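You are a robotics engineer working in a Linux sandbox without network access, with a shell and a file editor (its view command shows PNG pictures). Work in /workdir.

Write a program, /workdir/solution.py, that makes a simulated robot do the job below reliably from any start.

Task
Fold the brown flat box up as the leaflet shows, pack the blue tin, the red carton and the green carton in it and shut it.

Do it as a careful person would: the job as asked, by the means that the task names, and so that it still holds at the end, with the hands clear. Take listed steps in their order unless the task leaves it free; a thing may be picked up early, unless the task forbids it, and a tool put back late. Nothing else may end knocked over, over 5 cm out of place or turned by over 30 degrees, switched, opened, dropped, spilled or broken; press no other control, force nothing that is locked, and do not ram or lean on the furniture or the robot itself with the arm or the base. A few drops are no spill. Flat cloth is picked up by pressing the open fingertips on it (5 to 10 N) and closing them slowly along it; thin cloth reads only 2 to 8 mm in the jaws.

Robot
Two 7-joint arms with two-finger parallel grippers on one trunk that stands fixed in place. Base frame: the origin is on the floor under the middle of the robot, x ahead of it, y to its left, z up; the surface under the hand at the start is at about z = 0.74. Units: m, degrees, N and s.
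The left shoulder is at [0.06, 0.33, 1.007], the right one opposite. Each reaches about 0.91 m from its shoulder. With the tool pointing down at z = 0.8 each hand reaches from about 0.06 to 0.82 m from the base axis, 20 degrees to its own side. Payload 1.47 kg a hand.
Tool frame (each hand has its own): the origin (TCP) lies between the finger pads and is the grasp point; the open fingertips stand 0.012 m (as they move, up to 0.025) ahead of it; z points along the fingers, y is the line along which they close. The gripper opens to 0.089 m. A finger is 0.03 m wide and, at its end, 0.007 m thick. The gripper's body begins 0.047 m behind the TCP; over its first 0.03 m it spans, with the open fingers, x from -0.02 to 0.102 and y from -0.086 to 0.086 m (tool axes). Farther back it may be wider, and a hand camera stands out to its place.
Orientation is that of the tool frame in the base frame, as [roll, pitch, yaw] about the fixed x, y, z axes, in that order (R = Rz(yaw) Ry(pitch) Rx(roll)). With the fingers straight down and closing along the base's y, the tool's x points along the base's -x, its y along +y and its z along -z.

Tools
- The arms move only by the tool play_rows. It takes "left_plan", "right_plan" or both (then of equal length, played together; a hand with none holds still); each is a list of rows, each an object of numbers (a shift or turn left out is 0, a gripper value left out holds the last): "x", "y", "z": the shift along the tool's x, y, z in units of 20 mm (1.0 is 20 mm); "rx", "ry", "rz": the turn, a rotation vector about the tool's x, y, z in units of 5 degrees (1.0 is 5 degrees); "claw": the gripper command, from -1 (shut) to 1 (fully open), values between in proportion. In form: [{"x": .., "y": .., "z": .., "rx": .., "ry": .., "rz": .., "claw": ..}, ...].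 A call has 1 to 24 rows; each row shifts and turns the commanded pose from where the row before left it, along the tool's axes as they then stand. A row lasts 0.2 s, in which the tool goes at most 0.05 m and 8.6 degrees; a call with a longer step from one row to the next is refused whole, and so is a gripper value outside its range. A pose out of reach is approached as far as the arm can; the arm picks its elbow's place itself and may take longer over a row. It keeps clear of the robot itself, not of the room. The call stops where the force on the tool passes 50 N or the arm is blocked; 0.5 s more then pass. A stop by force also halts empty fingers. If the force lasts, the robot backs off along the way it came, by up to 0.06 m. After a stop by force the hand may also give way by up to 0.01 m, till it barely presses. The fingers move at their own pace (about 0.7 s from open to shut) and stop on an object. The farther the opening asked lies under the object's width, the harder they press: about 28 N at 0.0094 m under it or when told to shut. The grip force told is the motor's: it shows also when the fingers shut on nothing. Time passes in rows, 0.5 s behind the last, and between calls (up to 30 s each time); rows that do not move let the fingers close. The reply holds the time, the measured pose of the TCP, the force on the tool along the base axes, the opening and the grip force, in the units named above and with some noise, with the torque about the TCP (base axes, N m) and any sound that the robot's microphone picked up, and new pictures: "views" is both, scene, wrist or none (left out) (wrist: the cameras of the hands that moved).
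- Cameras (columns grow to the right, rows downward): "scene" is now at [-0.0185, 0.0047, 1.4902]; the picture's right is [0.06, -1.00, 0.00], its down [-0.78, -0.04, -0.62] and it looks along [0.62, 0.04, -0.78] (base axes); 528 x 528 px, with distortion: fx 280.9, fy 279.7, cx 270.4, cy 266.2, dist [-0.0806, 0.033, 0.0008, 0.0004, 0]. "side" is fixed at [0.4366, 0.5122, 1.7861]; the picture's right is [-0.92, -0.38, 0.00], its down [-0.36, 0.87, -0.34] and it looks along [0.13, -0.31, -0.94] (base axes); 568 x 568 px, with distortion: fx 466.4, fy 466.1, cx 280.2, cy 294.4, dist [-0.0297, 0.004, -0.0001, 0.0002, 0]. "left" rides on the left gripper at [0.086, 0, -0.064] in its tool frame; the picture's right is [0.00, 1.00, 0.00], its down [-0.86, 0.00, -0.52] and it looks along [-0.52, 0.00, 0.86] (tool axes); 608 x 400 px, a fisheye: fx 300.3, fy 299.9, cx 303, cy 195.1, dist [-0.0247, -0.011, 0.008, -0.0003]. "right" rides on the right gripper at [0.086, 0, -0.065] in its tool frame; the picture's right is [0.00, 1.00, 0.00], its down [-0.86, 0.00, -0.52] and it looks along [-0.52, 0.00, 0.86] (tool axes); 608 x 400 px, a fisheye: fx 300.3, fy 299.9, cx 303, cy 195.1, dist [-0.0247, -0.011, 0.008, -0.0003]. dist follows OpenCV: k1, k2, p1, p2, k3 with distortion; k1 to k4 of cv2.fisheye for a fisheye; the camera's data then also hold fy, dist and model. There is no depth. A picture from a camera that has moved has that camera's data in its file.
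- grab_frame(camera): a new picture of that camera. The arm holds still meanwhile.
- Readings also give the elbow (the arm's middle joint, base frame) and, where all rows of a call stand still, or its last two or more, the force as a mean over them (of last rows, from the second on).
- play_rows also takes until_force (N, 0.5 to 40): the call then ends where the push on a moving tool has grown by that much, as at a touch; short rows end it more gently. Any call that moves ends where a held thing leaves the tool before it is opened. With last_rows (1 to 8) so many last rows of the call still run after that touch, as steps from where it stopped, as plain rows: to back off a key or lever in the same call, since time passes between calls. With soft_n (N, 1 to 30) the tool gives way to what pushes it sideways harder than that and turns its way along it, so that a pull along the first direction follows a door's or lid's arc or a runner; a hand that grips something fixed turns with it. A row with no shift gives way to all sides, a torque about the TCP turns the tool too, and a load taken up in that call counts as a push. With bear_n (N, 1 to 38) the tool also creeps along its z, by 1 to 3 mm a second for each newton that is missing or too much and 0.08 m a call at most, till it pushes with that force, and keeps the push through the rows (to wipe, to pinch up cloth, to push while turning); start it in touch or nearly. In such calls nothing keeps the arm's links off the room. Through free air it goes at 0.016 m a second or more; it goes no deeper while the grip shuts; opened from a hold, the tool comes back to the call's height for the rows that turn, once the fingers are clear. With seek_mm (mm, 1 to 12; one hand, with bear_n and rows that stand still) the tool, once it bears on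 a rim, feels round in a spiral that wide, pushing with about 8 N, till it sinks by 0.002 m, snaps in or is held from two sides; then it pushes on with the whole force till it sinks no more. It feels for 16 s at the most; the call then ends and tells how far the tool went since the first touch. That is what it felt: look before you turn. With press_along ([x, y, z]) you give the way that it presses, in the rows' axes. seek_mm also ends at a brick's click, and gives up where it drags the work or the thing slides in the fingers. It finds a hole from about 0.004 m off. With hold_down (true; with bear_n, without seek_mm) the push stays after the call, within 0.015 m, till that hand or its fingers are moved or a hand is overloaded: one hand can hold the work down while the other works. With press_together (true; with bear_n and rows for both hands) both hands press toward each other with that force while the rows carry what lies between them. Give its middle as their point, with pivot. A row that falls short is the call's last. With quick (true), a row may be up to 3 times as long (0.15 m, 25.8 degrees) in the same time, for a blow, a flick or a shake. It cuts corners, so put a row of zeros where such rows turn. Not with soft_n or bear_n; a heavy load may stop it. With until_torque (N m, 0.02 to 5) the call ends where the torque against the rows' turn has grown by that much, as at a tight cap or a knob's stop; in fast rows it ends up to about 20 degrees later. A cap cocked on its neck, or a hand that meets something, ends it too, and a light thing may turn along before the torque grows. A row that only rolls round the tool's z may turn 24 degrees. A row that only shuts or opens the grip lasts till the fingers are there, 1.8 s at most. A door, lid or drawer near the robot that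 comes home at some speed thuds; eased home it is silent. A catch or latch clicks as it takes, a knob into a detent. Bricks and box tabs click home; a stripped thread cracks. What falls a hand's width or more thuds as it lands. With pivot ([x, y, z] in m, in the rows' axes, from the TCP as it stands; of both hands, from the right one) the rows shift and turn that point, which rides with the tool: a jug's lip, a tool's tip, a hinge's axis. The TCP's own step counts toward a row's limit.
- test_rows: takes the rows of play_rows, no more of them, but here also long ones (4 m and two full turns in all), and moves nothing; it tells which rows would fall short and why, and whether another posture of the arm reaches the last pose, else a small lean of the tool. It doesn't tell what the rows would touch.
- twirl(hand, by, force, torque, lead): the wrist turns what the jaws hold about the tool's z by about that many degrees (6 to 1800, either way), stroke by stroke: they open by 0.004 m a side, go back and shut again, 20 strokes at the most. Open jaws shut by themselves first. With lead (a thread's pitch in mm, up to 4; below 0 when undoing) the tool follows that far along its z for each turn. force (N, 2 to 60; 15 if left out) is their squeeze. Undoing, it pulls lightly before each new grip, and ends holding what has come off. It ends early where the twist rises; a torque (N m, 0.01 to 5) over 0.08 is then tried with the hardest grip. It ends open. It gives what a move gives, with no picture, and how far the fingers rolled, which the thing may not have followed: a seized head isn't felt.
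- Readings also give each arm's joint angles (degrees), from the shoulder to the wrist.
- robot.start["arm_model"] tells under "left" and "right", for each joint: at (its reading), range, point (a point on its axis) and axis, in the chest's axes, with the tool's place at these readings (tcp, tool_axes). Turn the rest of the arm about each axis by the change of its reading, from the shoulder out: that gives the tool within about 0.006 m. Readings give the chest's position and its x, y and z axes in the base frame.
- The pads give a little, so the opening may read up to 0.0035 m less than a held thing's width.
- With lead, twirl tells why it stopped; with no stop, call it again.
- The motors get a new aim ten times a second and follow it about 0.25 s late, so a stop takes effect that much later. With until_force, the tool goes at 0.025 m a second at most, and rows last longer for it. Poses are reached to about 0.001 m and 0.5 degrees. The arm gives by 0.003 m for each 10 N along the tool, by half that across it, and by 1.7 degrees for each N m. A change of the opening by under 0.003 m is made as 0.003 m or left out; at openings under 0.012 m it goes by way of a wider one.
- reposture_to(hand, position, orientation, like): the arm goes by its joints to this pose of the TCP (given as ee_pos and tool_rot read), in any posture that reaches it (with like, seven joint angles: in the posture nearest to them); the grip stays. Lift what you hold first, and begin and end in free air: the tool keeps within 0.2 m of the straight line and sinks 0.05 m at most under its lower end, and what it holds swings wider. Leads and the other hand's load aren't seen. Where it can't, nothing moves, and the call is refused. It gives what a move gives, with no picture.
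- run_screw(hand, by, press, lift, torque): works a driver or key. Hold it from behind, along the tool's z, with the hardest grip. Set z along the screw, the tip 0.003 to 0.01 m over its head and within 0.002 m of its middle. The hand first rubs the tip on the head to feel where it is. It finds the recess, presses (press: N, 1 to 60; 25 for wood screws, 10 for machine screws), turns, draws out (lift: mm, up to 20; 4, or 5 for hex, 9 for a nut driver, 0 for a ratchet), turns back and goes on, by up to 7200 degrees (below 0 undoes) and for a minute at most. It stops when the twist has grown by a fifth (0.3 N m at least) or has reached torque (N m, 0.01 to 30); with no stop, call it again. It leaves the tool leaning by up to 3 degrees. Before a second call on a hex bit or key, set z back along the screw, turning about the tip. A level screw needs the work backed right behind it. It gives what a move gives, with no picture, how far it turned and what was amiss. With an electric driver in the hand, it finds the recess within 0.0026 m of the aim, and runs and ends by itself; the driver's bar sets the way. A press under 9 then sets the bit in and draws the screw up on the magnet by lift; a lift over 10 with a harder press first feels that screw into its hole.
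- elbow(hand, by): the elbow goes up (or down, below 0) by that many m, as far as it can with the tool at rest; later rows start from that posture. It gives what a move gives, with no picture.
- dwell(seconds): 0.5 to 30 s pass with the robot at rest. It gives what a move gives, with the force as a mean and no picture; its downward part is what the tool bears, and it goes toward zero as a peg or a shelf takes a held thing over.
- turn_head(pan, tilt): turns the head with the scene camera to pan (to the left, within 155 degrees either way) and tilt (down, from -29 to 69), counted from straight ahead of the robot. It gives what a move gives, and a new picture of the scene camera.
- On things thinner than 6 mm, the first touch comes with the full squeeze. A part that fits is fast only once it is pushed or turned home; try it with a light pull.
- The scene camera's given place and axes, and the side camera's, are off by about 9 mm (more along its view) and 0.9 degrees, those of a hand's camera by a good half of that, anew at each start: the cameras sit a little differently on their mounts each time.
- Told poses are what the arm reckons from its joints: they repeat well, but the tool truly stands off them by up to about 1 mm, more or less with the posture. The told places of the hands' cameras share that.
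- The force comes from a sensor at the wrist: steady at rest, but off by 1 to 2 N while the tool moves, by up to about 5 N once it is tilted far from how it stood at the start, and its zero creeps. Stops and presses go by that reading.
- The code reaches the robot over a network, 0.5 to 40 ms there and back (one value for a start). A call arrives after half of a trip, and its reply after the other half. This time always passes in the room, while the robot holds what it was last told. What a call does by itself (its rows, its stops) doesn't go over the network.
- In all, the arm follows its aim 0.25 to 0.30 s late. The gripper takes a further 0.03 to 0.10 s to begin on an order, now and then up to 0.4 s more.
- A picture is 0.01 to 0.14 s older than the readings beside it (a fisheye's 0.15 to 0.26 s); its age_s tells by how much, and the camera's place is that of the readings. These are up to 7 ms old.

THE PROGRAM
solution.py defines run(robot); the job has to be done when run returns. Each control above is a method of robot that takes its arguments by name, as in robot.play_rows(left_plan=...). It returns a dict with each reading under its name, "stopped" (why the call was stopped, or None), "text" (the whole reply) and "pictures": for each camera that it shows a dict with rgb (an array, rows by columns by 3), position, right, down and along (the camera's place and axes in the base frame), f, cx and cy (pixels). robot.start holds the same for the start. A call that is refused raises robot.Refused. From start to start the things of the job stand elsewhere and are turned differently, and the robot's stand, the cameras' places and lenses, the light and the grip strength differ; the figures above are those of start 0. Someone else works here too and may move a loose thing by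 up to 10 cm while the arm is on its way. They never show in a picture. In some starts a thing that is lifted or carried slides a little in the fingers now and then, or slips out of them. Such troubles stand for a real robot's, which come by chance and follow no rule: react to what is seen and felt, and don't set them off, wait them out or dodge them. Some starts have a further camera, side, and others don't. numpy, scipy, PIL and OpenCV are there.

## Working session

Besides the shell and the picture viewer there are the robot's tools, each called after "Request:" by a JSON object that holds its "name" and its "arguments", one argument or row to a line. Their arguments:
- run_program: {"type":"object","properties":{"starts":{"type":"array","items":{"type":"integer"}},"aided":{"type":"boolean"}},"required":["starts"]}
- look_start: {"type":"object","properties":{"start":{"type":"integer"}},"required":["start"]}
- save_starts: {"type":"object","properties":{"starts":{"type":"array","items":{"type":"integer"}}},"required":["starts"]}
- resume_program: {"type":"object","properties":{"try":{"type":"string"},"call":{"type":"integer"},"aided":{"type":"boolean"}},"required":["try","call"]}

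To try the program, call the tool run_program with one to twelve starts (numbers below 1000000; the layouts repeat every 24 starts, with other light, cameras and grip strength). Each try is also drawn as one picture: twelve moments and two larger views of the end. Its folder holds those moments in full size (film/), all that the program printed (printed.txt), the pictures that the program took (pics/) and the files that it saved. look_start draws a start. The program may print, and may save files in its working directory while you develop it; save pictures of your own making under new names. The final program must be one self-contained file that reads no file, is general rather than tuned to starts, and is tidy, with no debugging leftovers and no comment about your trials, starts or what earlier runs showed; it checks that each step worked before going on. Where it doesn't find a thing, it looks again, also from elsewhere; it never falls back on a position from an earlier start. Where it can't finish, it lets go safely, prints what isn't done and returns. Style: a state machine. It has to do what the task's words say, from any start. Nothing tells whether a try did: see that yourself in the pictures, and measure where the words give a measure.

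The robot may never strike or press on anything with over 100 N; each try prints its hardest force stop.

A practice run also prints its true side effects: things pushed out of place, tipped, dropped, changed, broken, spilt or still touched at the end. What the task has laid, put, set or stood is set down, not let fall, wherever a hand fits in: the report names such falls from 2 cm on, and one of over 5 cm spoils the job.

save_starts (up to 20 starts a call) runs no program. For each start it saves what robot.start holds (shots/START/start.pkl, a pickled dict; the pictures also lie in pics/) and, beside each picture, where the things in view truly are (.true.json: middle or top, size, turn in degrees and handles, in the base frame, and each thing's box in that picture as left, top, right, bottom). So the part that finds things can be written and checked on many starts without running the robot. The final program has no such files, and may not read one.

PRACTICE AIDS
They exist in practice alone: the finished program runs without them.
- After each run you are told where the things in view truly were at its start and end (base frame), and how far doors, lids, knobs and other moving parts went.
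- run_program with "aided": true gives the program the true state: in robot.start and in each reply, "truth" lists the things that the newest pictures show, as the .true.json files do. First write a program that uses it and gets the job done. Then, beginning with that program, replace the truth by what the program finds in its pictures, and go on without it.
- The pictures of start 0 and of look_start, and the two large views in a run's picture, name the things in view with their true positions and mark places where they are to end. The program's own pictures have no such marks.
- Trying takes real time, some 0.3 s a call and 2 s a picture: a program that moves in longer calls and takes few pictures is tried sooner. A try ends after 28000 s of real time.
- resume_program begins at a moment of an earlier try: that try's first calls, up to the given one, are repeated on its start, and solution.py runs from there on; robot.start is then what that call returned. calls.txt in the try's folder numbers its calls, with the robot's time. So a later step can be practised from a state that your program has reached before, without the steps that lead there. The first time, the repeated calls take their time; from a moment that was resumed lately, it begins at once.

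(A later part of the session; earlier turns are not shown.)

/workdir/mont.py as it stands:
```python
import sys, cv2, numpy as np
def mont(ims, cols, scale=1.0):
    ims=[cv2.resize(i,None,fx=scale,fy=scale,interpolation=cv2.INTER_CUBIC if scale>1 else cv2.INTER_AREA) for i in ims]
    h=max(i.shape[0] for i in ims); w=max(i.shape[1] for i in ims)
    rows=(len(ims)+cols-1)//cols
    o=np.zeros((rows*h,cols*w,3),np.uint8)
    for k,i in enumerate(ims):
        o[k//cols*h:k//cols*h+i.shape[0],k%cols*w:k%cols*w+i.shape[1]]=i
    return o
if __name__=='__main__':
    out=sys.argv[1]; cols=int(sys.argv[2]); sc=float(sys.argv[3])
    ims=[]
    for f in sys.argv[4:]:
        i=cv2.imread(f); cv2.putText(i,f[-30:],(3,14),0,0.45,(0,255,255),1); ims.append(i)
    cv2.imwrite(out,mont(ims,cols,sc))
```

View /workdir/v/a.png

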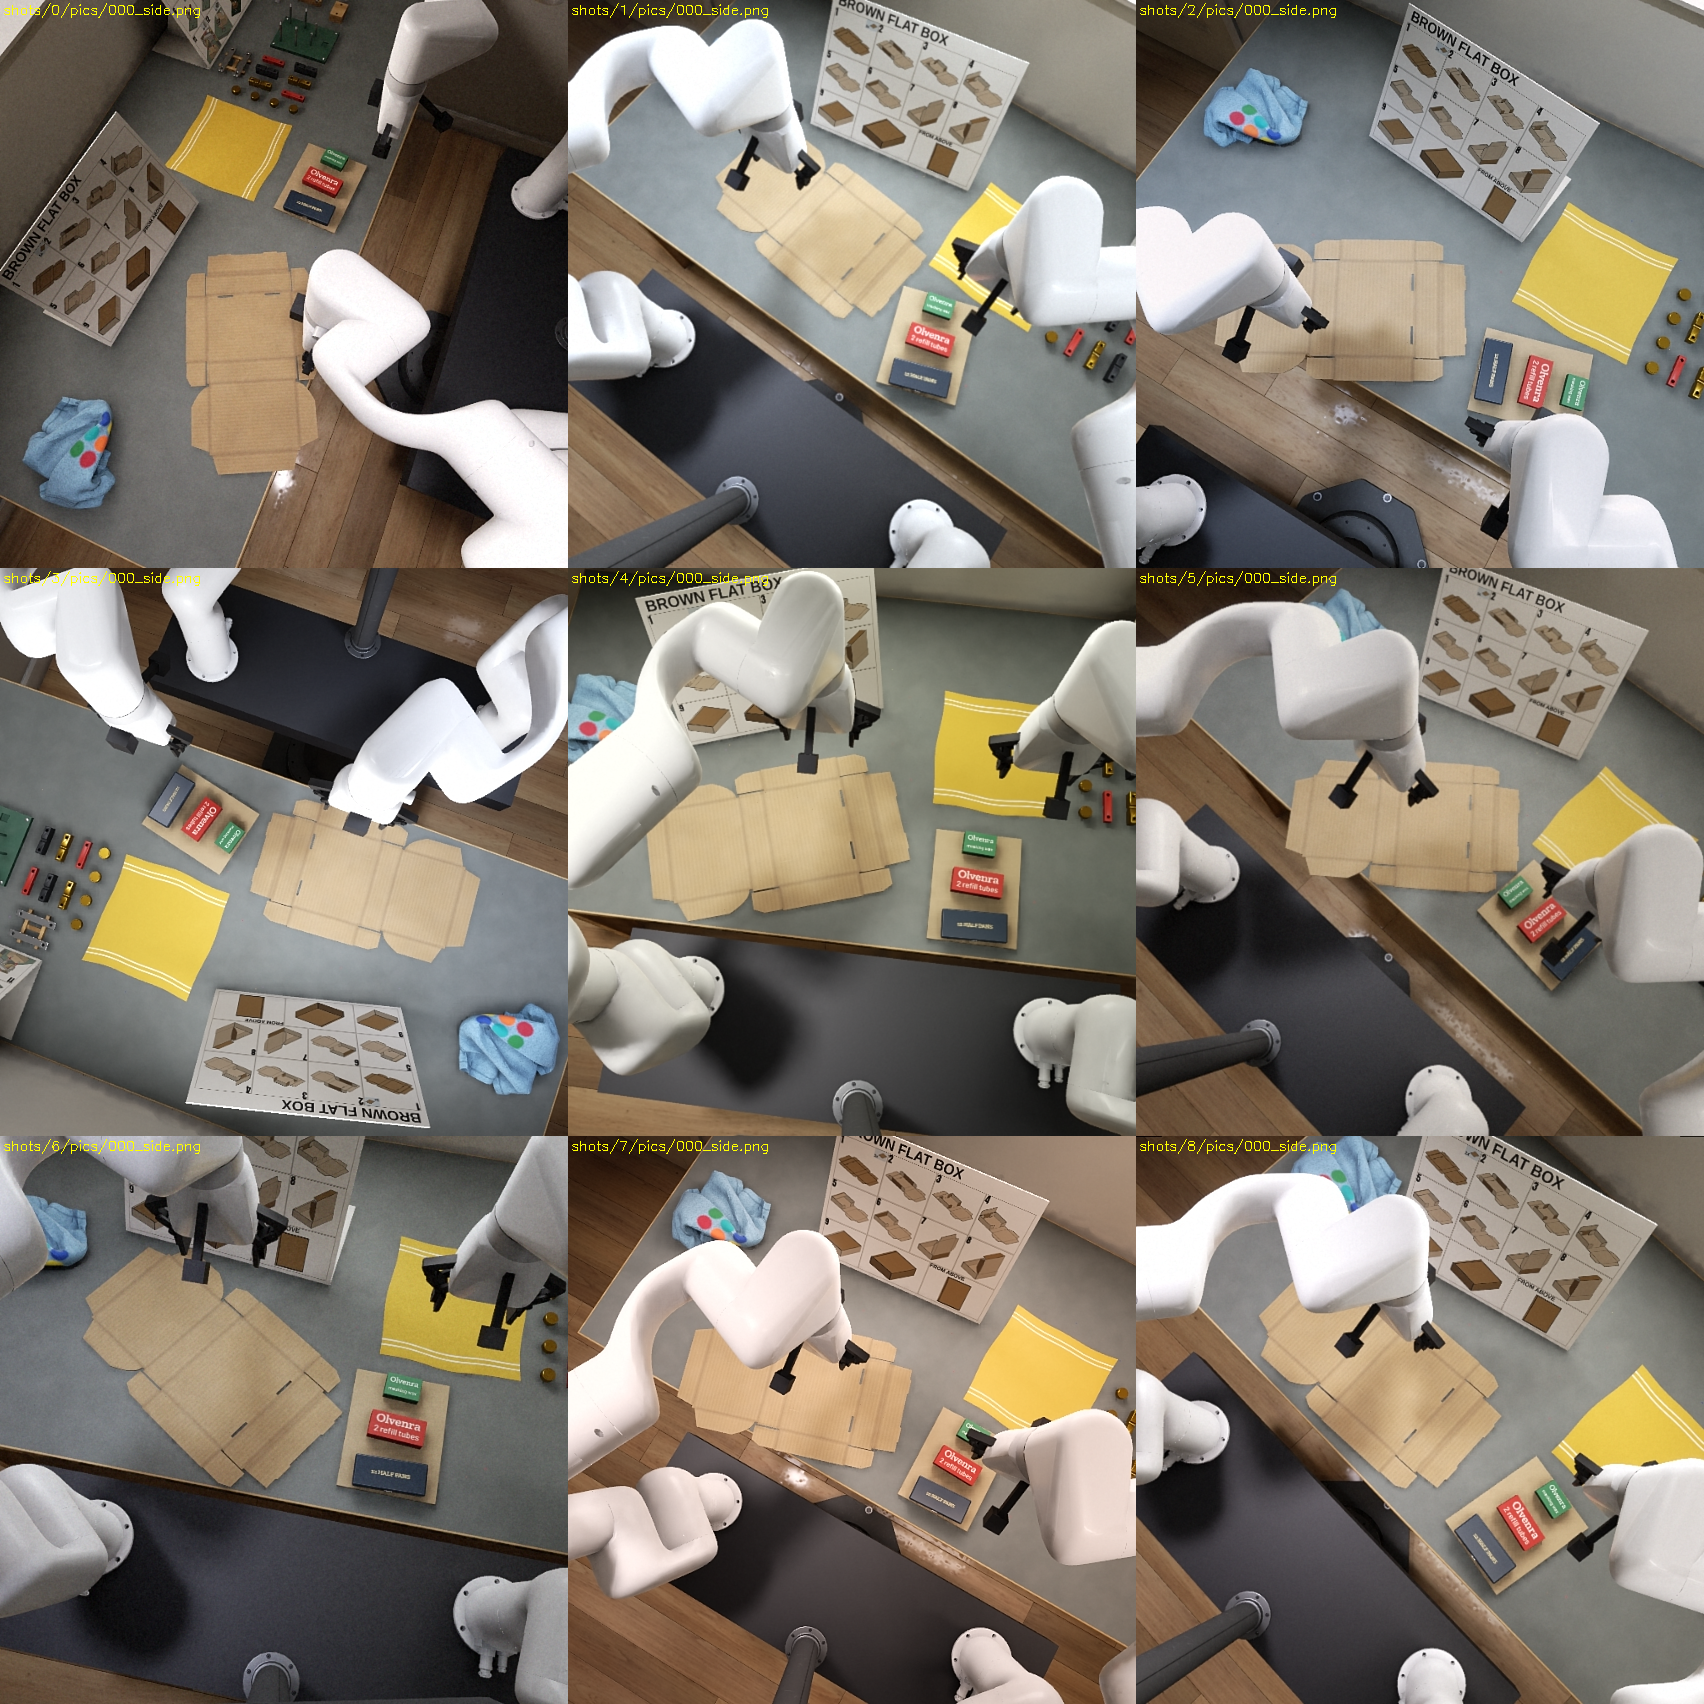

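View /workdir/v/b.png

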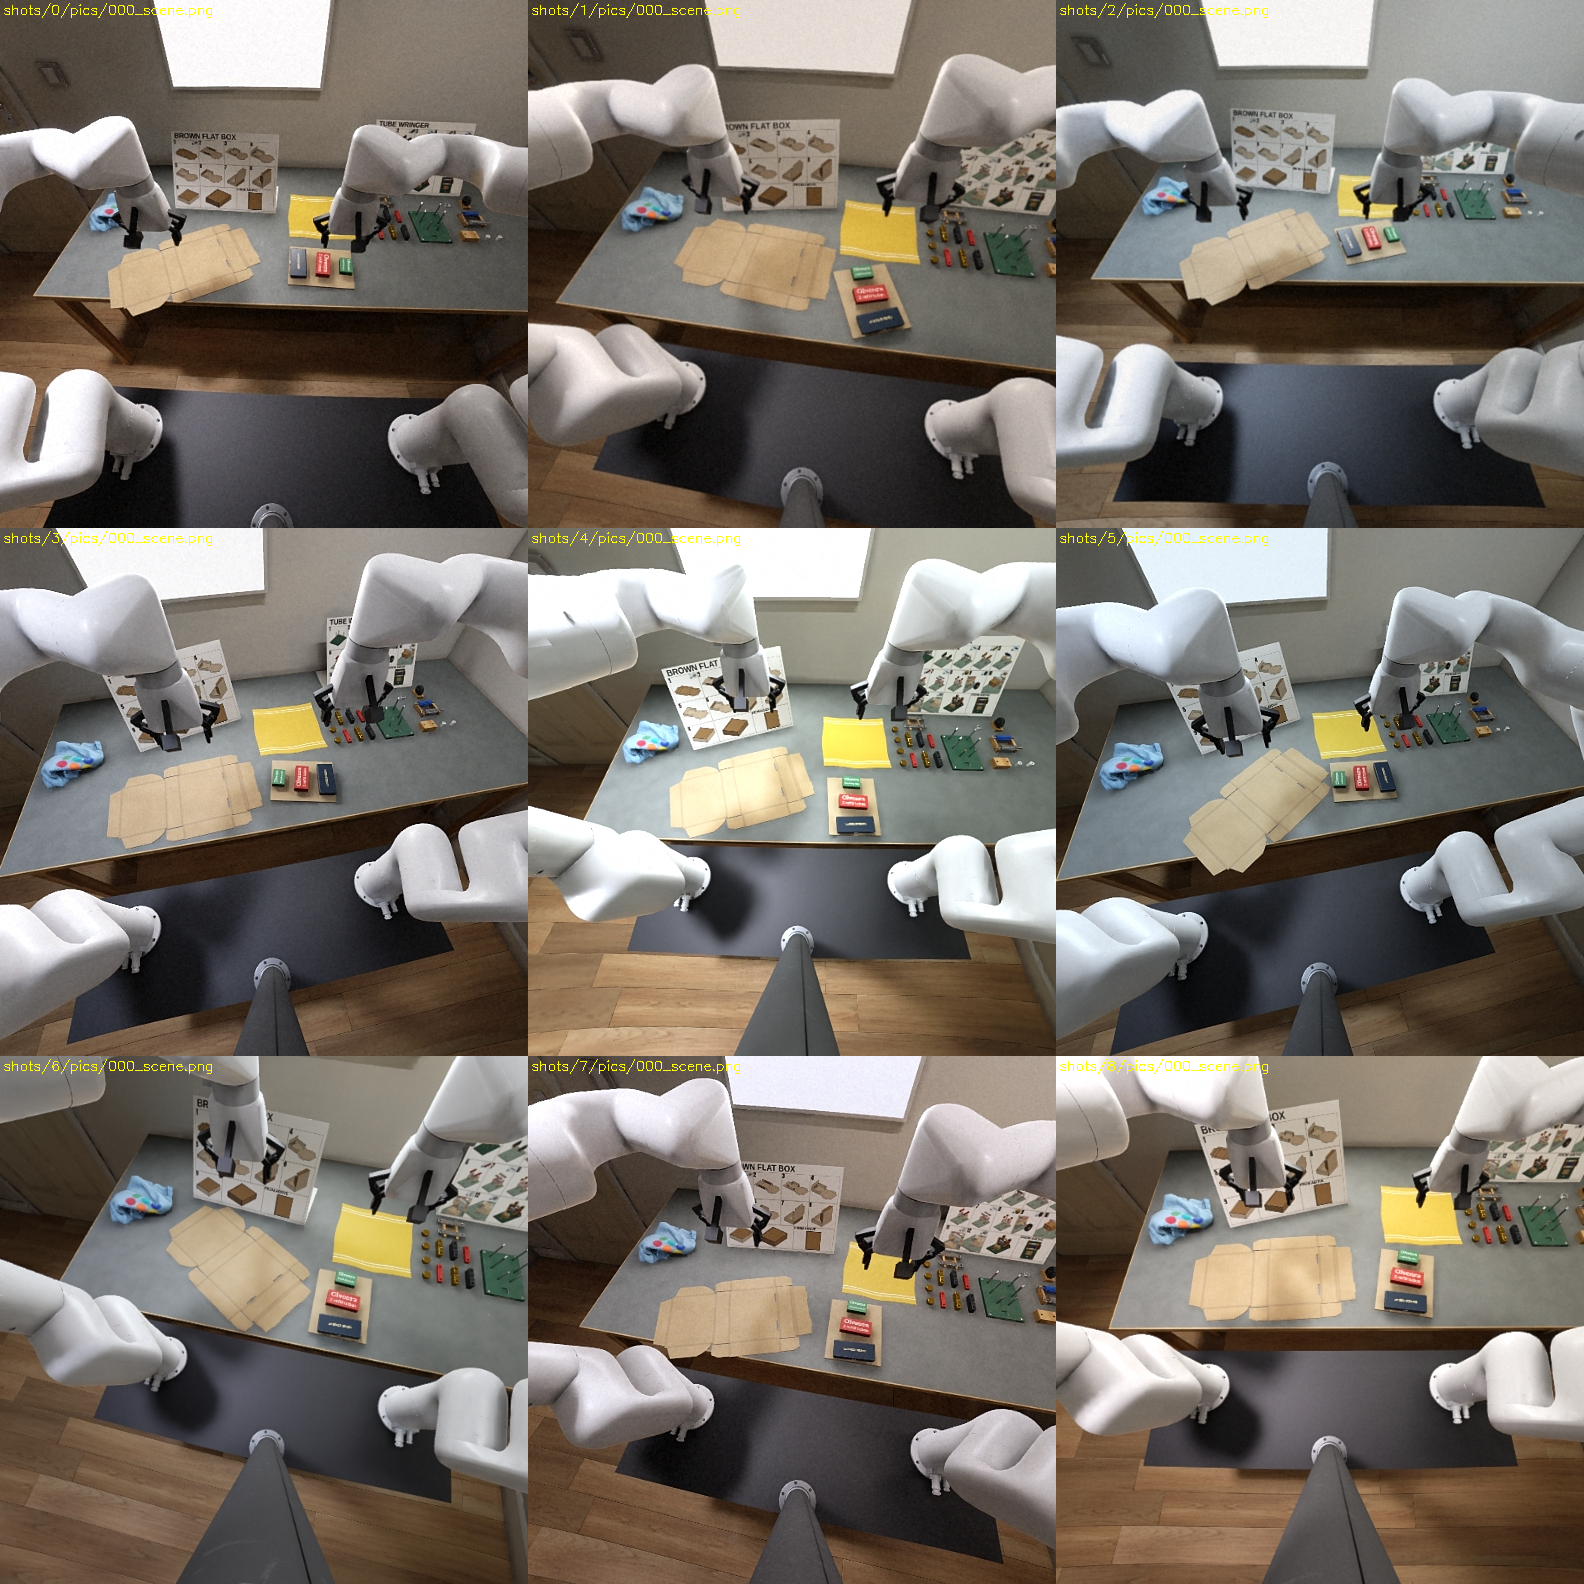

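View /workdir/v/c.png

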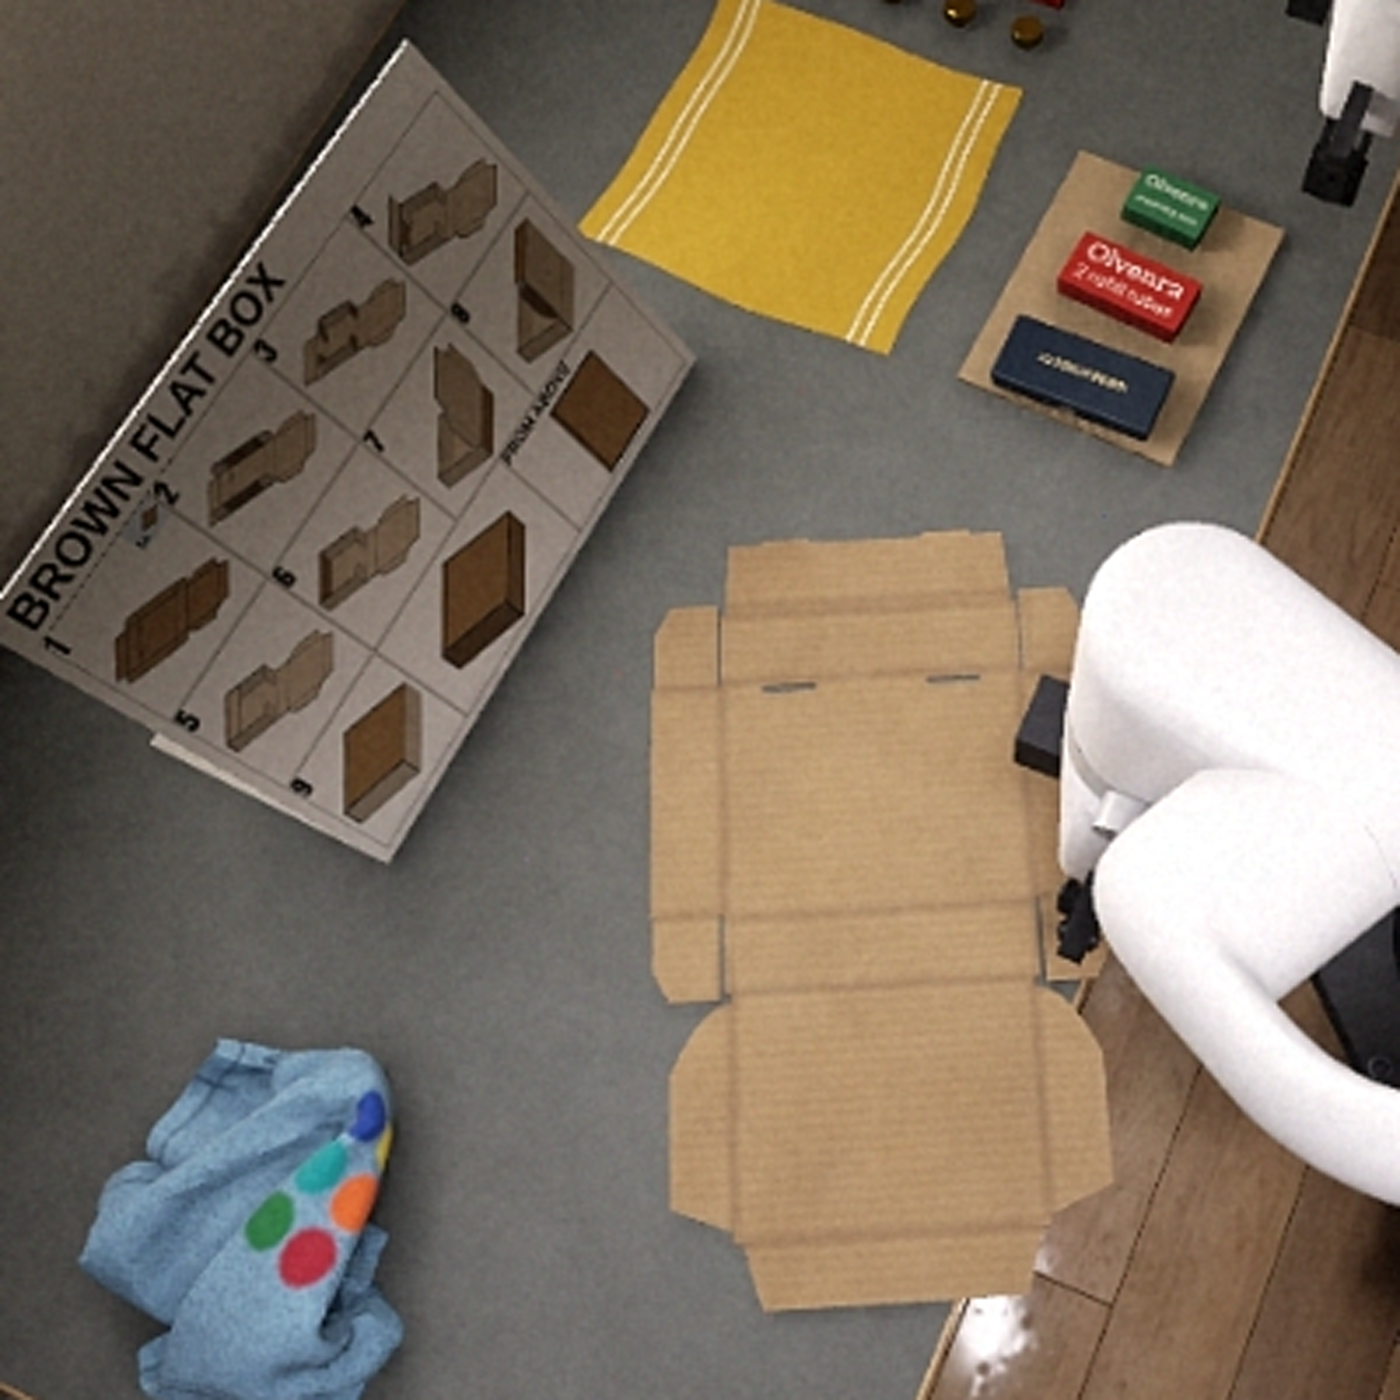

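```bash
cd /workdir; python3 - <<'E'
import json,glob,pickle,numpy as np,collections
A=collections.defaultdict(lambda: collections.defaultdict(list))
for s in range(24):
    T={}
    for f in glob.glob(f'shots/{s}/pics/*.true.json'):
        for t in json.load(open(f))['things']: T[t['name']]=t
    b=T['brown flat box']; c=np.array(b['centre'])
    # better yaw
    if 'brown flat box lid flap' in T:
        d=np.array(T['brown flat box lid flap']['pivot'])-c; a=np.arctan2(d[1],d[0])-np.pi/2
    else: a=np.radians(b['yaw'])
    R=np.array([[np.cos(a),-np.sin(a),0],[np.sin(a),np.cos(a),0],[0,0,1]])
    for n,t in T.items():
        if n.startswith('brown'):
            for k in ('centre','pivot','top'):
                if k in t: A[n][k].append(R.T@(np.array(t[k])-c))
            if 'handles' in t: A[n]['h'].append(R.T@(np.array(t['handles'][0])-c))
            if 'axis' in t: A[n]['axis'].append(R.T@np.array(t['axis'])/1000)
            if 'shut_open' in t: A[n]['so'].append(np.array(t['shut_open'])/1000)
for n in sorted(A):
    print(n[15:],{k:(np.round(np.mean(v,0)*1000,1).tolist()) for k,v in A[n].items()},len(list(A[n].values())[0]))
names=collections.Counter()
for s in range(24):
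    T={}
    for f in glob.glob(f'shots/{s}/pics/*.true.json'):
        for t in json.load(open(f))['things']: T[t['name']]=t
    names.update(T.keys())
print(names)
E
```

```text
 {'centre': [0.0, 0.0, 0.0]} 24
back wall {'centre': [-0.3, 105.8, 0.0], 'pivot': [-0.1, 81.8, 0.0], 'axis': [1.0, 0.0, 0.0], 'so': [90.0, 0.0]} 23
front wall {'centre': [-0.0, -105.8, 0.0], 'pivot': [-0.0, -81.6, 0.0], 'axis': [-1.0, -0.0, 0.0], 'so': [90.0, 0.0]} 23
inner wall {'centre': [-0.0, -160.1, 0.0], 'pivot': [0.0, -136.4, 0.0], 'h': [-0.1, -175.8, 0.0], 'axis': [-1.0, -0.0, 0.0], 'so': [90.0, 0.0]} 17
inside {'top': [-0.1, 1.7, 2.0]} 24
left back ear {'centre': [-125.8, 105.1, 0.0], 'pivot': [-126.6, 78.2, 0.0], 'h': [-116.1, 125.8, 0.0], 'axis': [1.0, 0.0, 0.0], 'so': [90.0, 0.0]} 17
left front ear {'centre': [-125.5, -107.5, 0.0], 'pivot': [-126.2, -78.2, 0.0], 'h': [-115.8, -130.2, 0.0], 'axis': [-1.0, -0.0, 0.0], 'so': [90.0, 0.0]} 17
left lid wing {'centre': [-116.3, 209.3, 0.0], 'pivot': [-97.4, 206.4, 0.0], 'h': [-129.6, 220.3, 0.0], 'axis': [-0.0, 1.0, 0.0], 'so': [90.0, 0.0]} 7
left side {'centre': [-125.7, -0.1, 0.0], 'pivot': [-101.6, -0.1, 0.0], 'axis': [-0.0, 1.0, 0.0], 'so': [90.0, 0.0]} 22
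lid {'centre': [-0.7, 206.4, 0.0], 'pivot': [-0.4, 129.7, 0.0], 'axis': [1.0, 0.0, 0.0], 'so': [90.0, 0.0]} 12
lid flap {'centre': [-0.4, 302.7, 0.0], 'pivot': [-0.0, 282.7, 0.0], 'h': [0.2, 314.7, 0.0], 'axis': [1.0, -0.0, 0.0], 'so': [90.0, 0.0]} 2
right back ear {'centre': [125.1, 105.5, 0.0], 'pivot': [126.0, 78.4, 0.0], 'h': [120.9, 125.8, 0.0], 'axis': [1.0, 0.0, 0.0], 'so': [90.0, 0.0]} 20
right front ear {'centre': [125.6, -107.6, 0.0], 'pivot': [126.1, -78.3, 0.0], 'h': [121.2, -130.2, 0.0], 'axis': [-1.0, -0.0, 0.0], 'so': [90.0, 0.0]} 15
right lid wing {'centre': [115.2, 209.0, 0.0], 'pivot': [97.1, 206.2, 0.0], 'h': [128.7, 220.0, 0.0], 'axis': [0.0, -1.0, 0.0], 'so': [90.0, 0.0]} 5
right side {'centre': [125.6, 0.3, 0.0], 'pivot': [101.4, 0.1, 0.0], 'axis': [0.0, -1.0, 0.0], 'so': [90.0, 0.0]} 20
wall top {'centre': [0.1, -133.2, 0.0], 'pivot': [-0.0, -129.5, 0.0], 'axis': [-1.0, -0.0, 0.0], 'so': [90.0, 0.0]} 21
Counter({'brown flat box': 24, 'blue tin': 24, 'brown flat box inside': 24, 'red carton': 24, 'green carton': 24, 'goods board': 23, 'brown flat box back wall': 23, 'brown flat box front wall': 23, 'brown flat box left side': 22, 'brown flat box wall top': 21, 'brown flat box right back ear': 20, 'brown flat box right side': 20, 'brown flat box left back ear': 17, 'brown flat box left front ear': 17, 'brown flat box inner wall': 17, 'brown flat box right front ear': 15, 'brown flat box lid': 12, 'thumb nut': 9, 'brown flat box left lid wing': 7, 'yellow towel': 6, 'brown flat box right lid wing': 5, 'box leaflet': 3, 'brown flat box lid flap': 2})
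```

```bash
cd /workdir; mkdir -p dev; cat > dev/lib0.py <<'E'
import numpy as np, cv2, pickle, time
from scipy.spatial.transform import Rotation as Rot, Slerp
np.set_printoptions(precision=4, suppress=True, linewidth=200)
def rz(d): return Rot.from_euler('z',d,degrees=True).as_matrix()
def ry(d): return Rot.from_euler('y',d,degrees=True).as_matrix()
def rx(d): return Rot.from_euler('x',d,degrees=True).as_matrix()
DOWN=np.diag([-1.,1,-1])
class Bot:
    def __init__(s,robot):
        s.r=robot; s.last=robot.start
        s.cmd={h:s.pose(h) for h in('left','right')}
    def pose(s,h):
        return np.array(s.last[h+'_ee_pos']),Rot.from_euler('xyz',s.last[h+'_tool_rot'],degrees=True).as_matrix()
    def rows(s,h,pts,v=0.04,w=8.):
        p,R=s.cmd[h]; out=[]
        for q,Q,c in pts:
            q=np.array(q,float)
            rv=Rot.from_matrix(R.T@Q).as_rotvec()
            n=max(1,int(np.ceil(max(np.linalg.norm(q-p)/v,np.degrees(np.linalg.norm(rv))/w))))
            d=(q-p)/n
            for i in range(n):
                l=R.T@d/0.02; r=np.degrees(rv)/n/5
                row=dict(x=l[0],y=l[1],z=l[2],rx=r[0],ry=r[1],rz=r[2])
                if c is not None: row['claw']=c
                out.append({k:float(x) for k,x in row.items()}); R=R@Rot.from_rotvec(rv/n).as_matrix()
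            p=q
        return out,(p,R)
    def go(s,h,pts,v=0.04,w=8.,**kw):
        rows,end=s.rows(h,pts,v,w)
        for i in range(0,len(rows),24):
            s.last=s.r.play_rows(**{h+'_plan':rows[i:i+24]},**kw)
            if s.last['stopped']: break
        s.cmd[h]=s.pose(h) if s.last['stopped'] else end
        p,R=s.pose(h)
        print(h,'t',s.last['time'],'p',p,'err',p-end[0],round(np.degrees(Rot.from_matrix(R.T@end[1]).magnitude()),1),'F',s.last[h+'_contact_force'],'w',s.last[h+'_grip_width'],s.last['stopped'])
        return s.last
E
cat > dev/p1.py <<'E'
def run(robot):
    b=Bot(robot)
    print([a for a in dir(robot)])
    T={t['name']:t for t in robot.start['truth']}
    print(list(T))
    r=robot.grab_frame(camera='left'); print(r.keys(), r['text'])
    R=rz(-9)@ry(-30)@DOWN
    c=np.array([0.691,0.187,0.873]); f=rz(-9)@[1,0,0]; l=rz(-9)@[0,1,0]
    for dz in (0.12,0.05):
      for dy in (0.13,0,-0.13):
        b.go('left',[(c-0.125*f+dy*l+[0,0,dz],R,1)])
        robot.grab_frame(camera='left')
    b.go('left',[([0.43,0.2,0.95],DOWN,1)])
    print(b.last['text'])
    robot.grab_frame(camera='left')
    b.go('left',[([0.43,0.2,0.88],DOWN,1)])
    robot.grab_frame(camera='left')
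    b.go('left',[([0.43,0.36,0.88],DOWN,1)])
    robot.grab_frame(camera='left')
    b.go('left',[([0.43,0.08,0.88],DOWN,-1)])
    robot.grab_frame(camera='left')
E
cat dev/lib0.py dev/p1.py > solution.py
```

```text
(no output)
```

Request:
{"name": "run_program", "arguments": {
  "starts": [17],
  "aided": true
}}

```text
start 17: the program ran to its end; ended at 18 s after 21 calls; force stops 0; side effects: none; picture: runs/003_start17/film.png
truly, at the start (base frame, m): brown flat box middle [0.425, 0.197, 0.741], turned 0.0 degrees; blue tin middle [0.257, -0.141, 0.755], turned -79.0 degrees; brown flat box inside top [0.425, 0.199, 0.743], turned 0.0 degrees; red carton middle [0.34, -0.128, 0.756], turned -84.0 degrees; green carton middle [0.417, -0.115, 0.755], turned -84.0 degrees; brown flat box back wall middle [0.424, 0.303, 0.741], turned to -0.0 degrees (shut 90.0, open 0.0); brown flat box left side middle [0.299, 0.197, 0.741], turned to 0.0 degrees (shut 90.0, open 0.0); brown flat box front wall middle [0.425, 0.091, 0.741], turned to -0.0 degrees (shut 90.0, open 0.0); goods board middle [0.334, -0.128, 0.743], turned -81.0 degrees; brown flat box right side middle [0.551, 0.198, 0.741], turned to 0.0 degrees (shut 90.0, open 0.0); brown flat box wall top middle [0.426, 0.064, 0.741], turned to -0.0 degrees (shut 90.0, open 0.0); brown flat box left back ear middle [0.299, 0.302, 0.741], turned to 0.0 degrees (shut 90.0, open 0.0); brown flat box left front ear middle [0.3, 0.089, 0.741], turned to -0.0 degrees (shut 90.0, open 0.0); brown flat box right back ear middle [0.55, 0.303, 0.741], turned to 0.0 degrees (shut 90.0, open 0.0); box leaflet middle [0.691, 0.187, 0.873], turned -99.0 degrees; brown flat box inner wall middle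 [0.426, 0.037, 0.741], turned to -0.0 degrees (shut 90.0, open 0.0)
truly, at the end (base frame, m): brown flat box middle [0.425, 0.197, 0.741], turned 0.0 degrees; blue tin middle [0.257, -0.141, 0.755], turned -79.0 degrees; brown flat box inside top [0.425, 0.199, 0.743], turned 0.0 degrees; red carton middle [0.34, -0.128, 0.756], turned -84.0 degrees; green carton middle [0.417, -0.115, 0.755], turned -84.0 degrees; brown flat box front wall middle [0.425, 0.091, 0.741], turned to -0.0 degrees (shut 90.0, open 0.0); brown flat box wall top middle [0.426, 0.064, 0.741], turned to -0.0 degrees (shut 90.0, open 0.0); brown flat box inner wall middle [0.426, 0.037, 0.741], turned to -0.0 degrees (shut 90.0, open 0.0); brown flat box right front ear middle [0.551, 0.09, 0.741], turned to -0.0 degrees (shut 90.0, open 0.0); brown flat box left front ear middle [0.3, 0.089, 0.741], turned to -0.0 degrees (shut 90.0, open 0.0); brown flat box right side middle [0.551, 0.198, 0.741], turned to 0.0 degrees (shut 90.0, open 0.0); brown flat box left side middle [0.299, 0.197, 0.741], turned to 0.0 degrees (shut 90.0, open 0.0); brown flat box back wall middle [0.424, 0.303, 0.741], turned to -0.0 degrees (shut 90.0, open 0.0); goods board middle [0.334, -0.128, 0.743], turned -81.0 degrees; box leaflet middle [0.691, 0.187, 0.873], turned -99.0 degrees; brown flat box right back ear middle [0.55, 0.303, 0.741], turned to 0.0 degrees (shut 90.0, open 0.0)
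truly, parts that move: brown flat box back wall turns from 90 (shut) to 0 (open) degrees: -0 at the start, -0 to -0 on the way, -0 at the end; brown flat box left side turns from 90 (shut) to 0 (open) degrees: 0 at the start, 0 to 0 on the way, 0 at the end; brown flat box front wall turns from 90 (shut) to 0 (open) degrees: -0 at the start, -0 to -0 on the way, -0 at the end; brown flat box right side turns from 90 (shut) to 0 (open) degrees: 0 at the start, 0 to 0 on the way, 0 at the end; brown flat box wall top turns from 90 (shut) to 0 (open) degrees: -0 at the start, -0 to -0 on the way, -0 at the end; brown flat box left back ear turns from 90 (shut) to 0 (open) degrees: 0 at the start, 0 to 0 on the way, 0 at the end; brown flat box left front ear turns from 90 (shut) to 0 (open) degrees: -0 at the start, -0 to -0 on the way, -0 at the end; brown flat box right back ear turns from 90 (shut) to 0 (open) degrees: 0 at the start, 0 to 0 on the way, 0 at the end
', '__ne__', '__new__', '__reduce__', '__reduce_ex__', '__repr__', '__setattr__', '__sizeof__', '__static_attributes__', '__str__', '__subclasshook__', '__weakref__', '_answer', '_n', 'start']
['brown flat box', 'blue tin', 'brown flat box inside', 'red carton', 'green carton', 'brown flat box back wall', 'brown flat box left side', 'brown flat box front wall', 'goods board', 'brown flat box right side', 'brown flat box wall top', 'brown flat box left back ear', 'brown flat box left front ear', 'brown flat box right back ear', 'box leaflet', 'brown flat box inner wall']
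dict_keys(['stopped', 'text', 'taken', 'truth', 'pictures']) taken
left t 2.0 p [0.5881 0.3356 0.9929] err [ 0.0002  0.0006 -0.0001] 0.2 F [0.1, 0.2, -0.4] w 0.0888 None
left t 3.4 p [0.5677 0.2065 0.993 ] err [ 0.0002 -0.0001  0.    ] 0.3 F [0.1, -0.2, -0.1] w 0.0888 None
left t 4.8 p [0.5471 0.0779 0.9932] err [-0.0001 -0.0003  0.0002] 0.2 F [0.0, -0.2, -0.4] w 0.0888 None
left t 7.1 p [0.5877 0.3348 0.9221] err [-0.0002 -0.0002 -0.0009] 0.0 F [-0.3, -0.2, -0.5] w 0.0888 None
left t 8.5 p [0.5674 0.2064 0.923 ] err [-0.0001 -0.0002  0.    ] 0.2 F [0.5, 0.3, 0.0] w 0.0888 None
left t 9.9 p [0.5482 0.0787 0.9221] err [ 0.001   0.0005 -0.0009] 0.3 F [0.0, 0.2, -0.2] w 0.0888 None
left t 11.6 p [0.43   0.1991 0.9504] err [ 0.     -0.0009  0.0004] 0.5 F [-0.3, -0.1, 0.2] w 0.0888 None
time: 11.6
left_ee_pos: [0.43, 0.1991, 0.9504]
left_tool_rot: [-179.6, 0.2, 179.8]
left_contact_force: [-0.3, -0.1, 0.2]
left_torque: [0.02, -0.04, 0.0]
left_grip_width: 0.0888
left_gripper_force: 0.1
left_joint angles: [88.5, -31.6, -61.3, 132.8, -29.9, 66.5, -136.1]
left_elbow: [0.1031, 0.4628, 1.2701]
right_ee_pos: [0.4288, -0.1748, 1.0706]
right_tool_rot: [-180.0, 0.1, -180.0]
right_contact_force: [-0.1, 0.4, 0.2]
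right_torque: [-0.05, -0.01, 0.01]
right_grip_width: 0.0888
right_gripper_force: 0.2
right_joint angles: [83.7, -25.9, -48.7, 115.1, -19.4, 83.1, -139.5]
right_elbow: [0.0892, -0.431, 1.2859]
left joints allow a turn about the tool's z of: [60.0, -330.0]
chest position: [0.0001, -0.0001, 1.007]
chest axes: [[1.0, 0.0001, -0.0001], [-0.0001, 1.0, 0.0], [0.0001, 0.0, 1.0]]
head pan, tilt: [6.5, 62.3]
left t 12.6 p [0.4305 0.2006 0.8805] err [0.0005 0.0006 0.0005] 0.2 F [0.2, 0.5, 0.1] w 0.0888 None
left t 14.7 p [0.4303 0.3595 0.8797] err [ 0.0003 -0.0005 -0.0003] 0.1 F [0.0, -0.2, -0.1] w 0.0888 None
left t 17.5 p [0.43   0.0803 0.8796] err [ 0.      0.0003 -0.0004] 0.3 F [0.0, -0.2, 0.0] w 0.0 None
```

```bash
cd /workdir; ls runs/003_start17 runs/003_start17/*; cat runs/003_start17/calls.txt | cut -c1-200 | head -8; python3 - <<'E'
import cv2,glob,json,numpy as np
from mont import mont
fs=sorted(glob.glob('runs/003_start17/pics/*left.png'))
print(fs)
ims=[cv2.rotate(cv2.imread(f),cv2.ROTATE_180) for f in fs]
cv2.imwrite('v/a.png',mont(ims[2:8],3,1.0))
cv2.imwrite('v/b.png',mont(ims[8:12],2,1.4))
E
```

```text
runs/003_start17/calls.txt
runs/003_start17/film.png
runs/003_start17/printed.txt
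runs/003_start17/solution.py

runs/003_start17:
calls.txt
film
film.png
pics
printed.txt
solution.py

runs/003_start17/film:
00_0s.png
01_0s.png
02_7s.png
03_7s.png
04_7s.png
05_7s.png
06_13s.png
07_13s.png
08_13s.png
09_13s.png
10_18s.png
11_18s.png

runs/003_start17/pics:
000_left.json
000_left.png
000_right.json
000_right.png
000_scene.json
000_scene.png
000_side.json
000_side.png
001_left.json
001_left.png
003_left.json
003_left.png
005_left.json
005_left.png
007_left.json
007_left.png
010_left.json
010_left.png
012_left.json
012_left.png
014_left.json
014_left.png
016_left.json
016_left.png
019_left.json
019_left.png
021_left.json
021_left.png
023_left.json
023_left.png
1 0.1 s grab_frame
2 2.0 s play_rows
3 2.0 s grab_frame
4 3.4 s play_rows
5 3.4 s grab_frame
6 4.8 s play_rows
7 4.8 s grab_frame
8 7.1 s play_rows
['runs/003_start17/pics/000_left.png', 'runs/003_start17/pics/001_left.png', 'runs/003_start17/pics/003_left.png', 'runs/003_start17/pics/005_left.png', 'runs/003_start17/pics/007_left.png', 'runs/003_start17/pics/010_left.png', 'runs/003_start17/pics/012_left.png', 'runs/003_start17/pics/014_left.png', 'runs/003_start17/pics/016_left.png', 'runs/003_start17/pics/019_left.png', 'runs/003_start17/pics/021_left.png', 'runs/003_start17/pics/023_left.png']
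```

View /workdir/v/a.png

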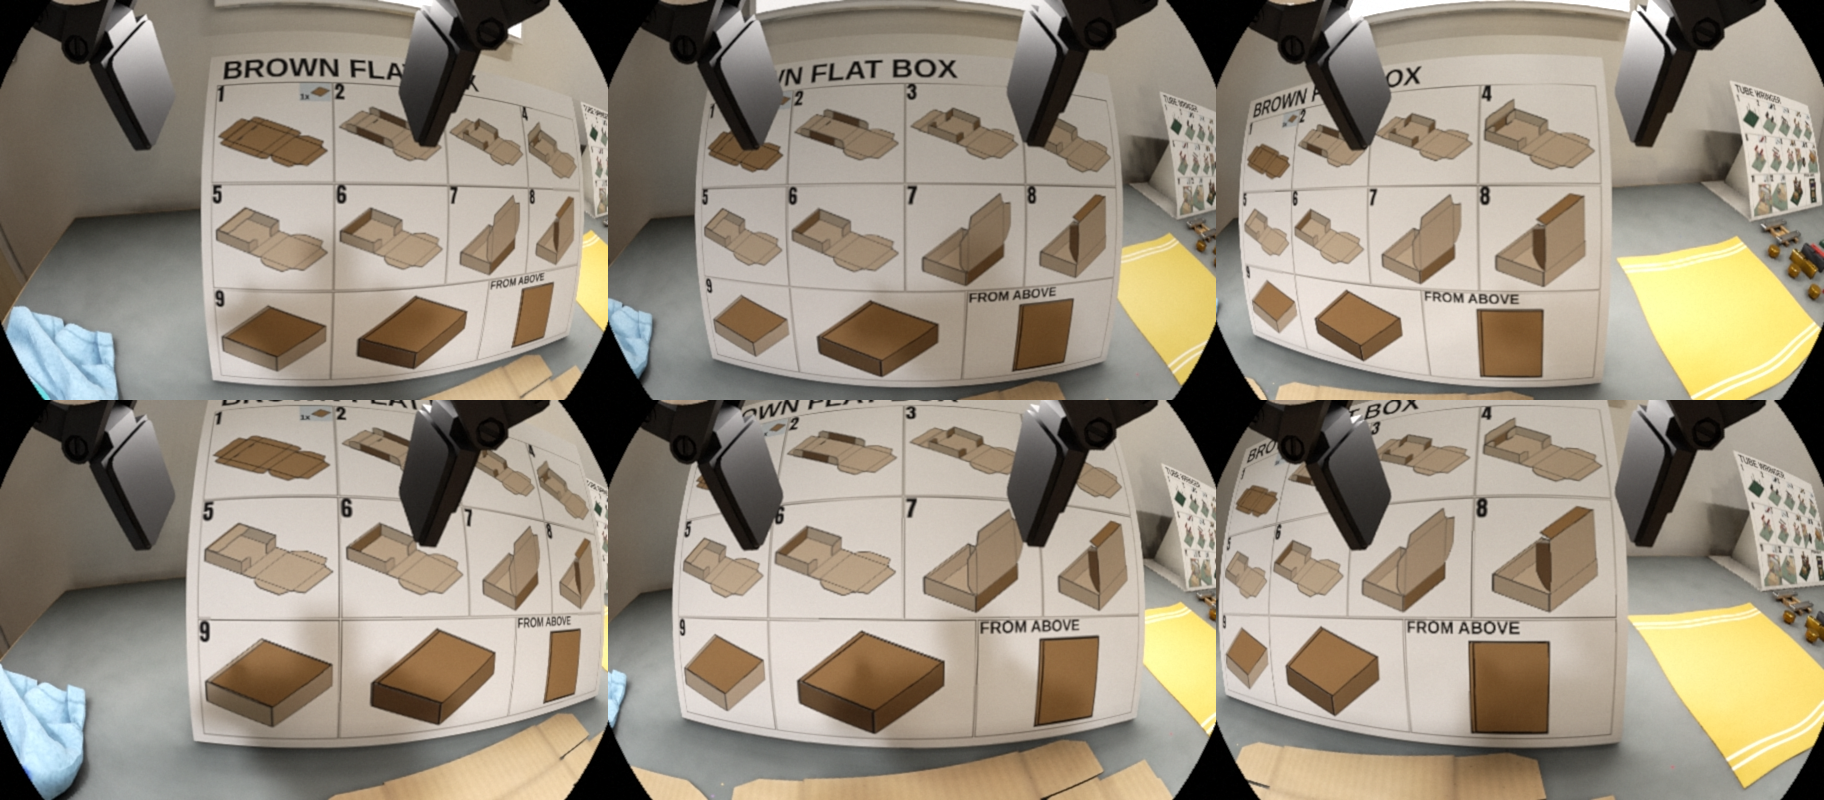

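View /workdir/v/b.png

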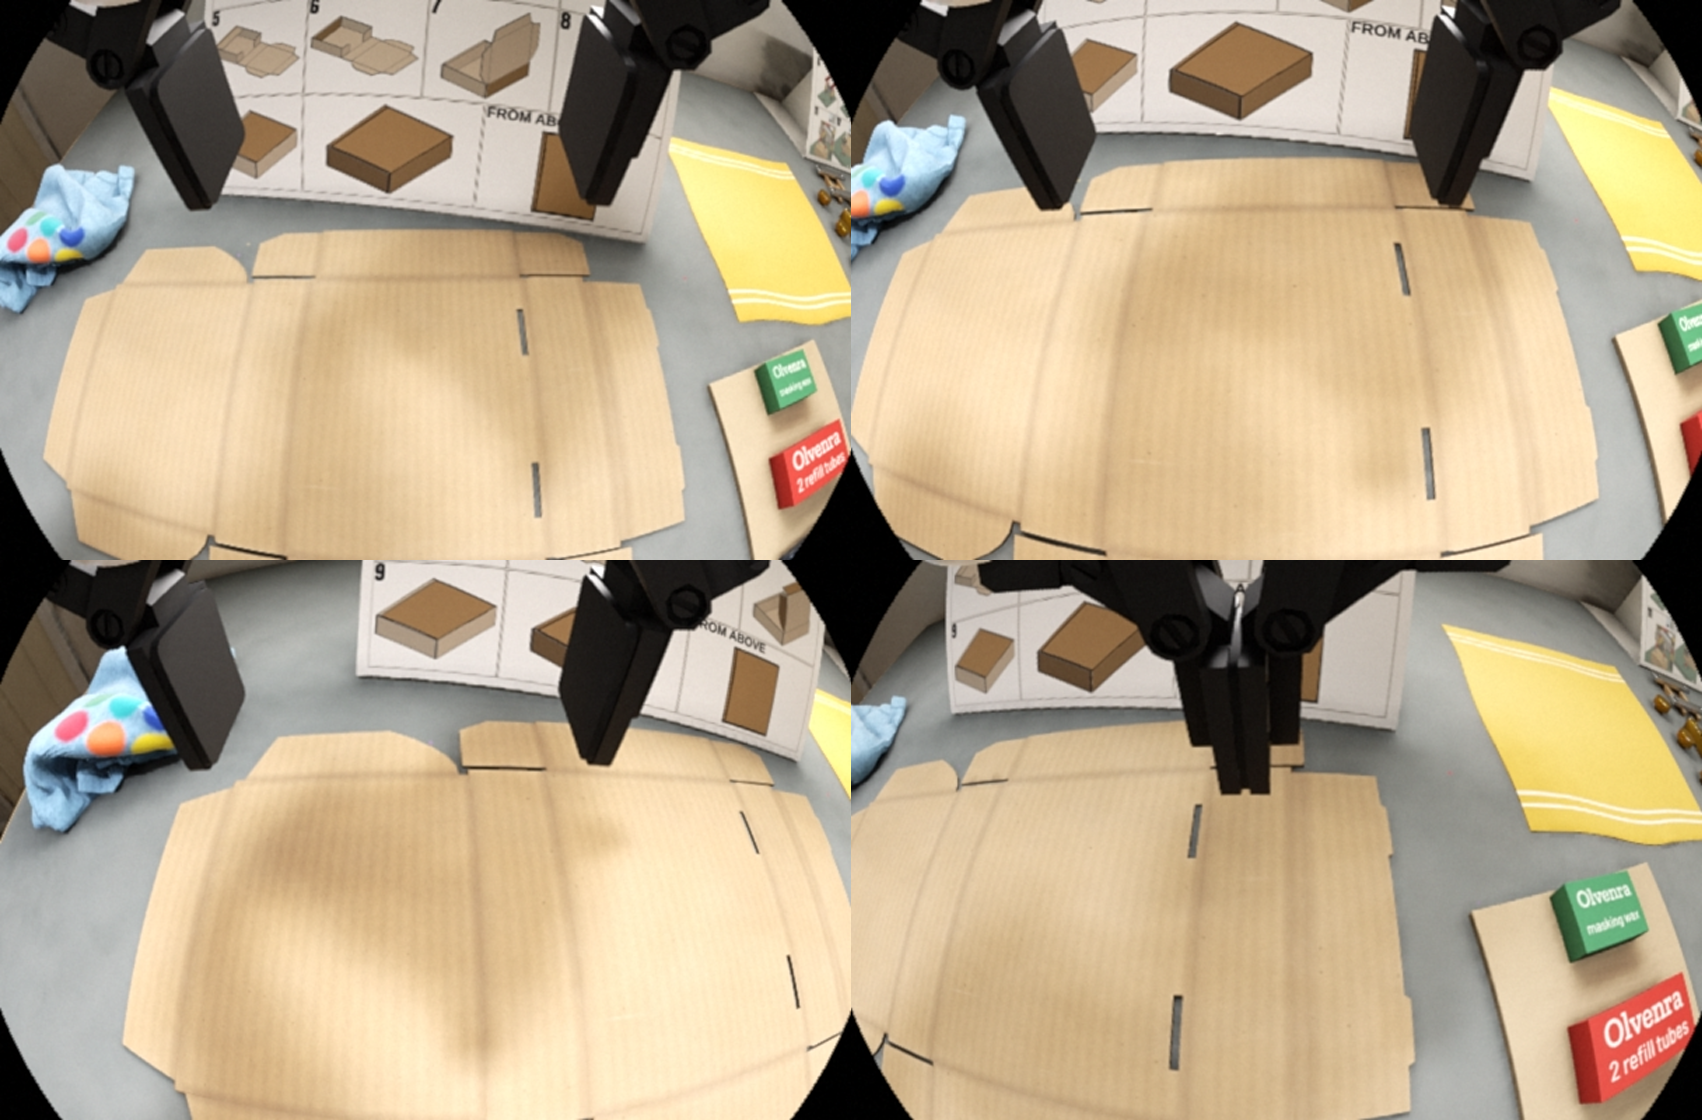

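```bash
cd /workdir; cat > vis.py <<'E'
import cv2,json,numpy as np
def loadpic(f):
    d=json.load(open(f.replace('.png','.json'))); d={k:(np.array(v) if isinstance(v,list) else v) for k,v in d.items()}
    d['rgb']=cv2.imread(f)[...,::-1].copy(); return d
def project(c,P):
    Q=(P-c['position'])@np.array([c['right'],c['down'],c['along']]).T
    x,y,z=Q[...,0],Q[...,1],Q[...,2]; k=c['dist']
    if c['model']=='fisheye':
        r=np.hypot(x,y)+1e-12; t=np.arctan2(r,z); t2=t*t
        s=t*(1+t2*(k[0]+t2*(k[1]+t2*(k[2]+t2*k[3]))))/r
        u,v=x*s,y*s
    else:
        a,b=x/z,y/z; r2=a*a+b*b; s=1+r2*(k[0]+r2*(k[1]+r2*k[4]))
        u=a*s+2*k[2]*a*b+k[3]*(r2+2*a*a); v=b*s+k[2]*(r2+2*b*b)+2*k[3]*a*b
    return np.stack([c['cx']+c['f']*u,c['cy']+c['fy']*v],-1)
def ortho(c,o,ex,ey,nx,ny):
    i,j=np.meshgrid(np.arange(nx),np.arange(ny))
    uv=project(c,np.array(o)+i[...,None]*np.array(ex)+j[...,None]*np.array(ey)).astype(np.float32)
    return cv2.remap(c['rgb'],uv[...,0],uv[...,1],cv2.INTER_CUBIC)[...,::-1].copy()
E
python3 - <<'E'
from vis import *
from mont import mont
P='runs/003_start17/pics/'
def crop(f,x0,y0,x1,y1):
    i=cv2.rotate(cv2.imread(P+f),cv2.ROTATE_180)[y0:y1,x0:x1]
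    return cv2.resize(i,None,fx=3.2,fy=3.2,interpolation=cv2.INTER_LANCZOS4)
cv2.imwrite('v/a.png',mont([crop('012_left.png',170,0,420,220),crop('014_left.png',150,0,400,220)],2))
c=loadpic(P+'016_left.png')
o=ortho(c,[0.425+0.18,0.197+0.35,0.7428],[0,-0.0003333,0],[-0.0003333,0,0],1680,1080)
for y in range(-200,351,50):
    j=int((350-y)*3); cv2.line(o,(j,0),(j,1080),(255,0,0),1); cv2.putText(o,str(y),(j+2,12),0,0.5,(255,0,0),1)
for x in range(-150,151,50):
    j=int((180-x)*3); cv2.line(o,(0,j),(1680,j),(255,0,0),1); cv2.putText(o,str(x),(2,j-2),0,0.5,(255,0,0),1)
cv2.imwrite('v/b.png',o)
E
```

```text
(no output)
```

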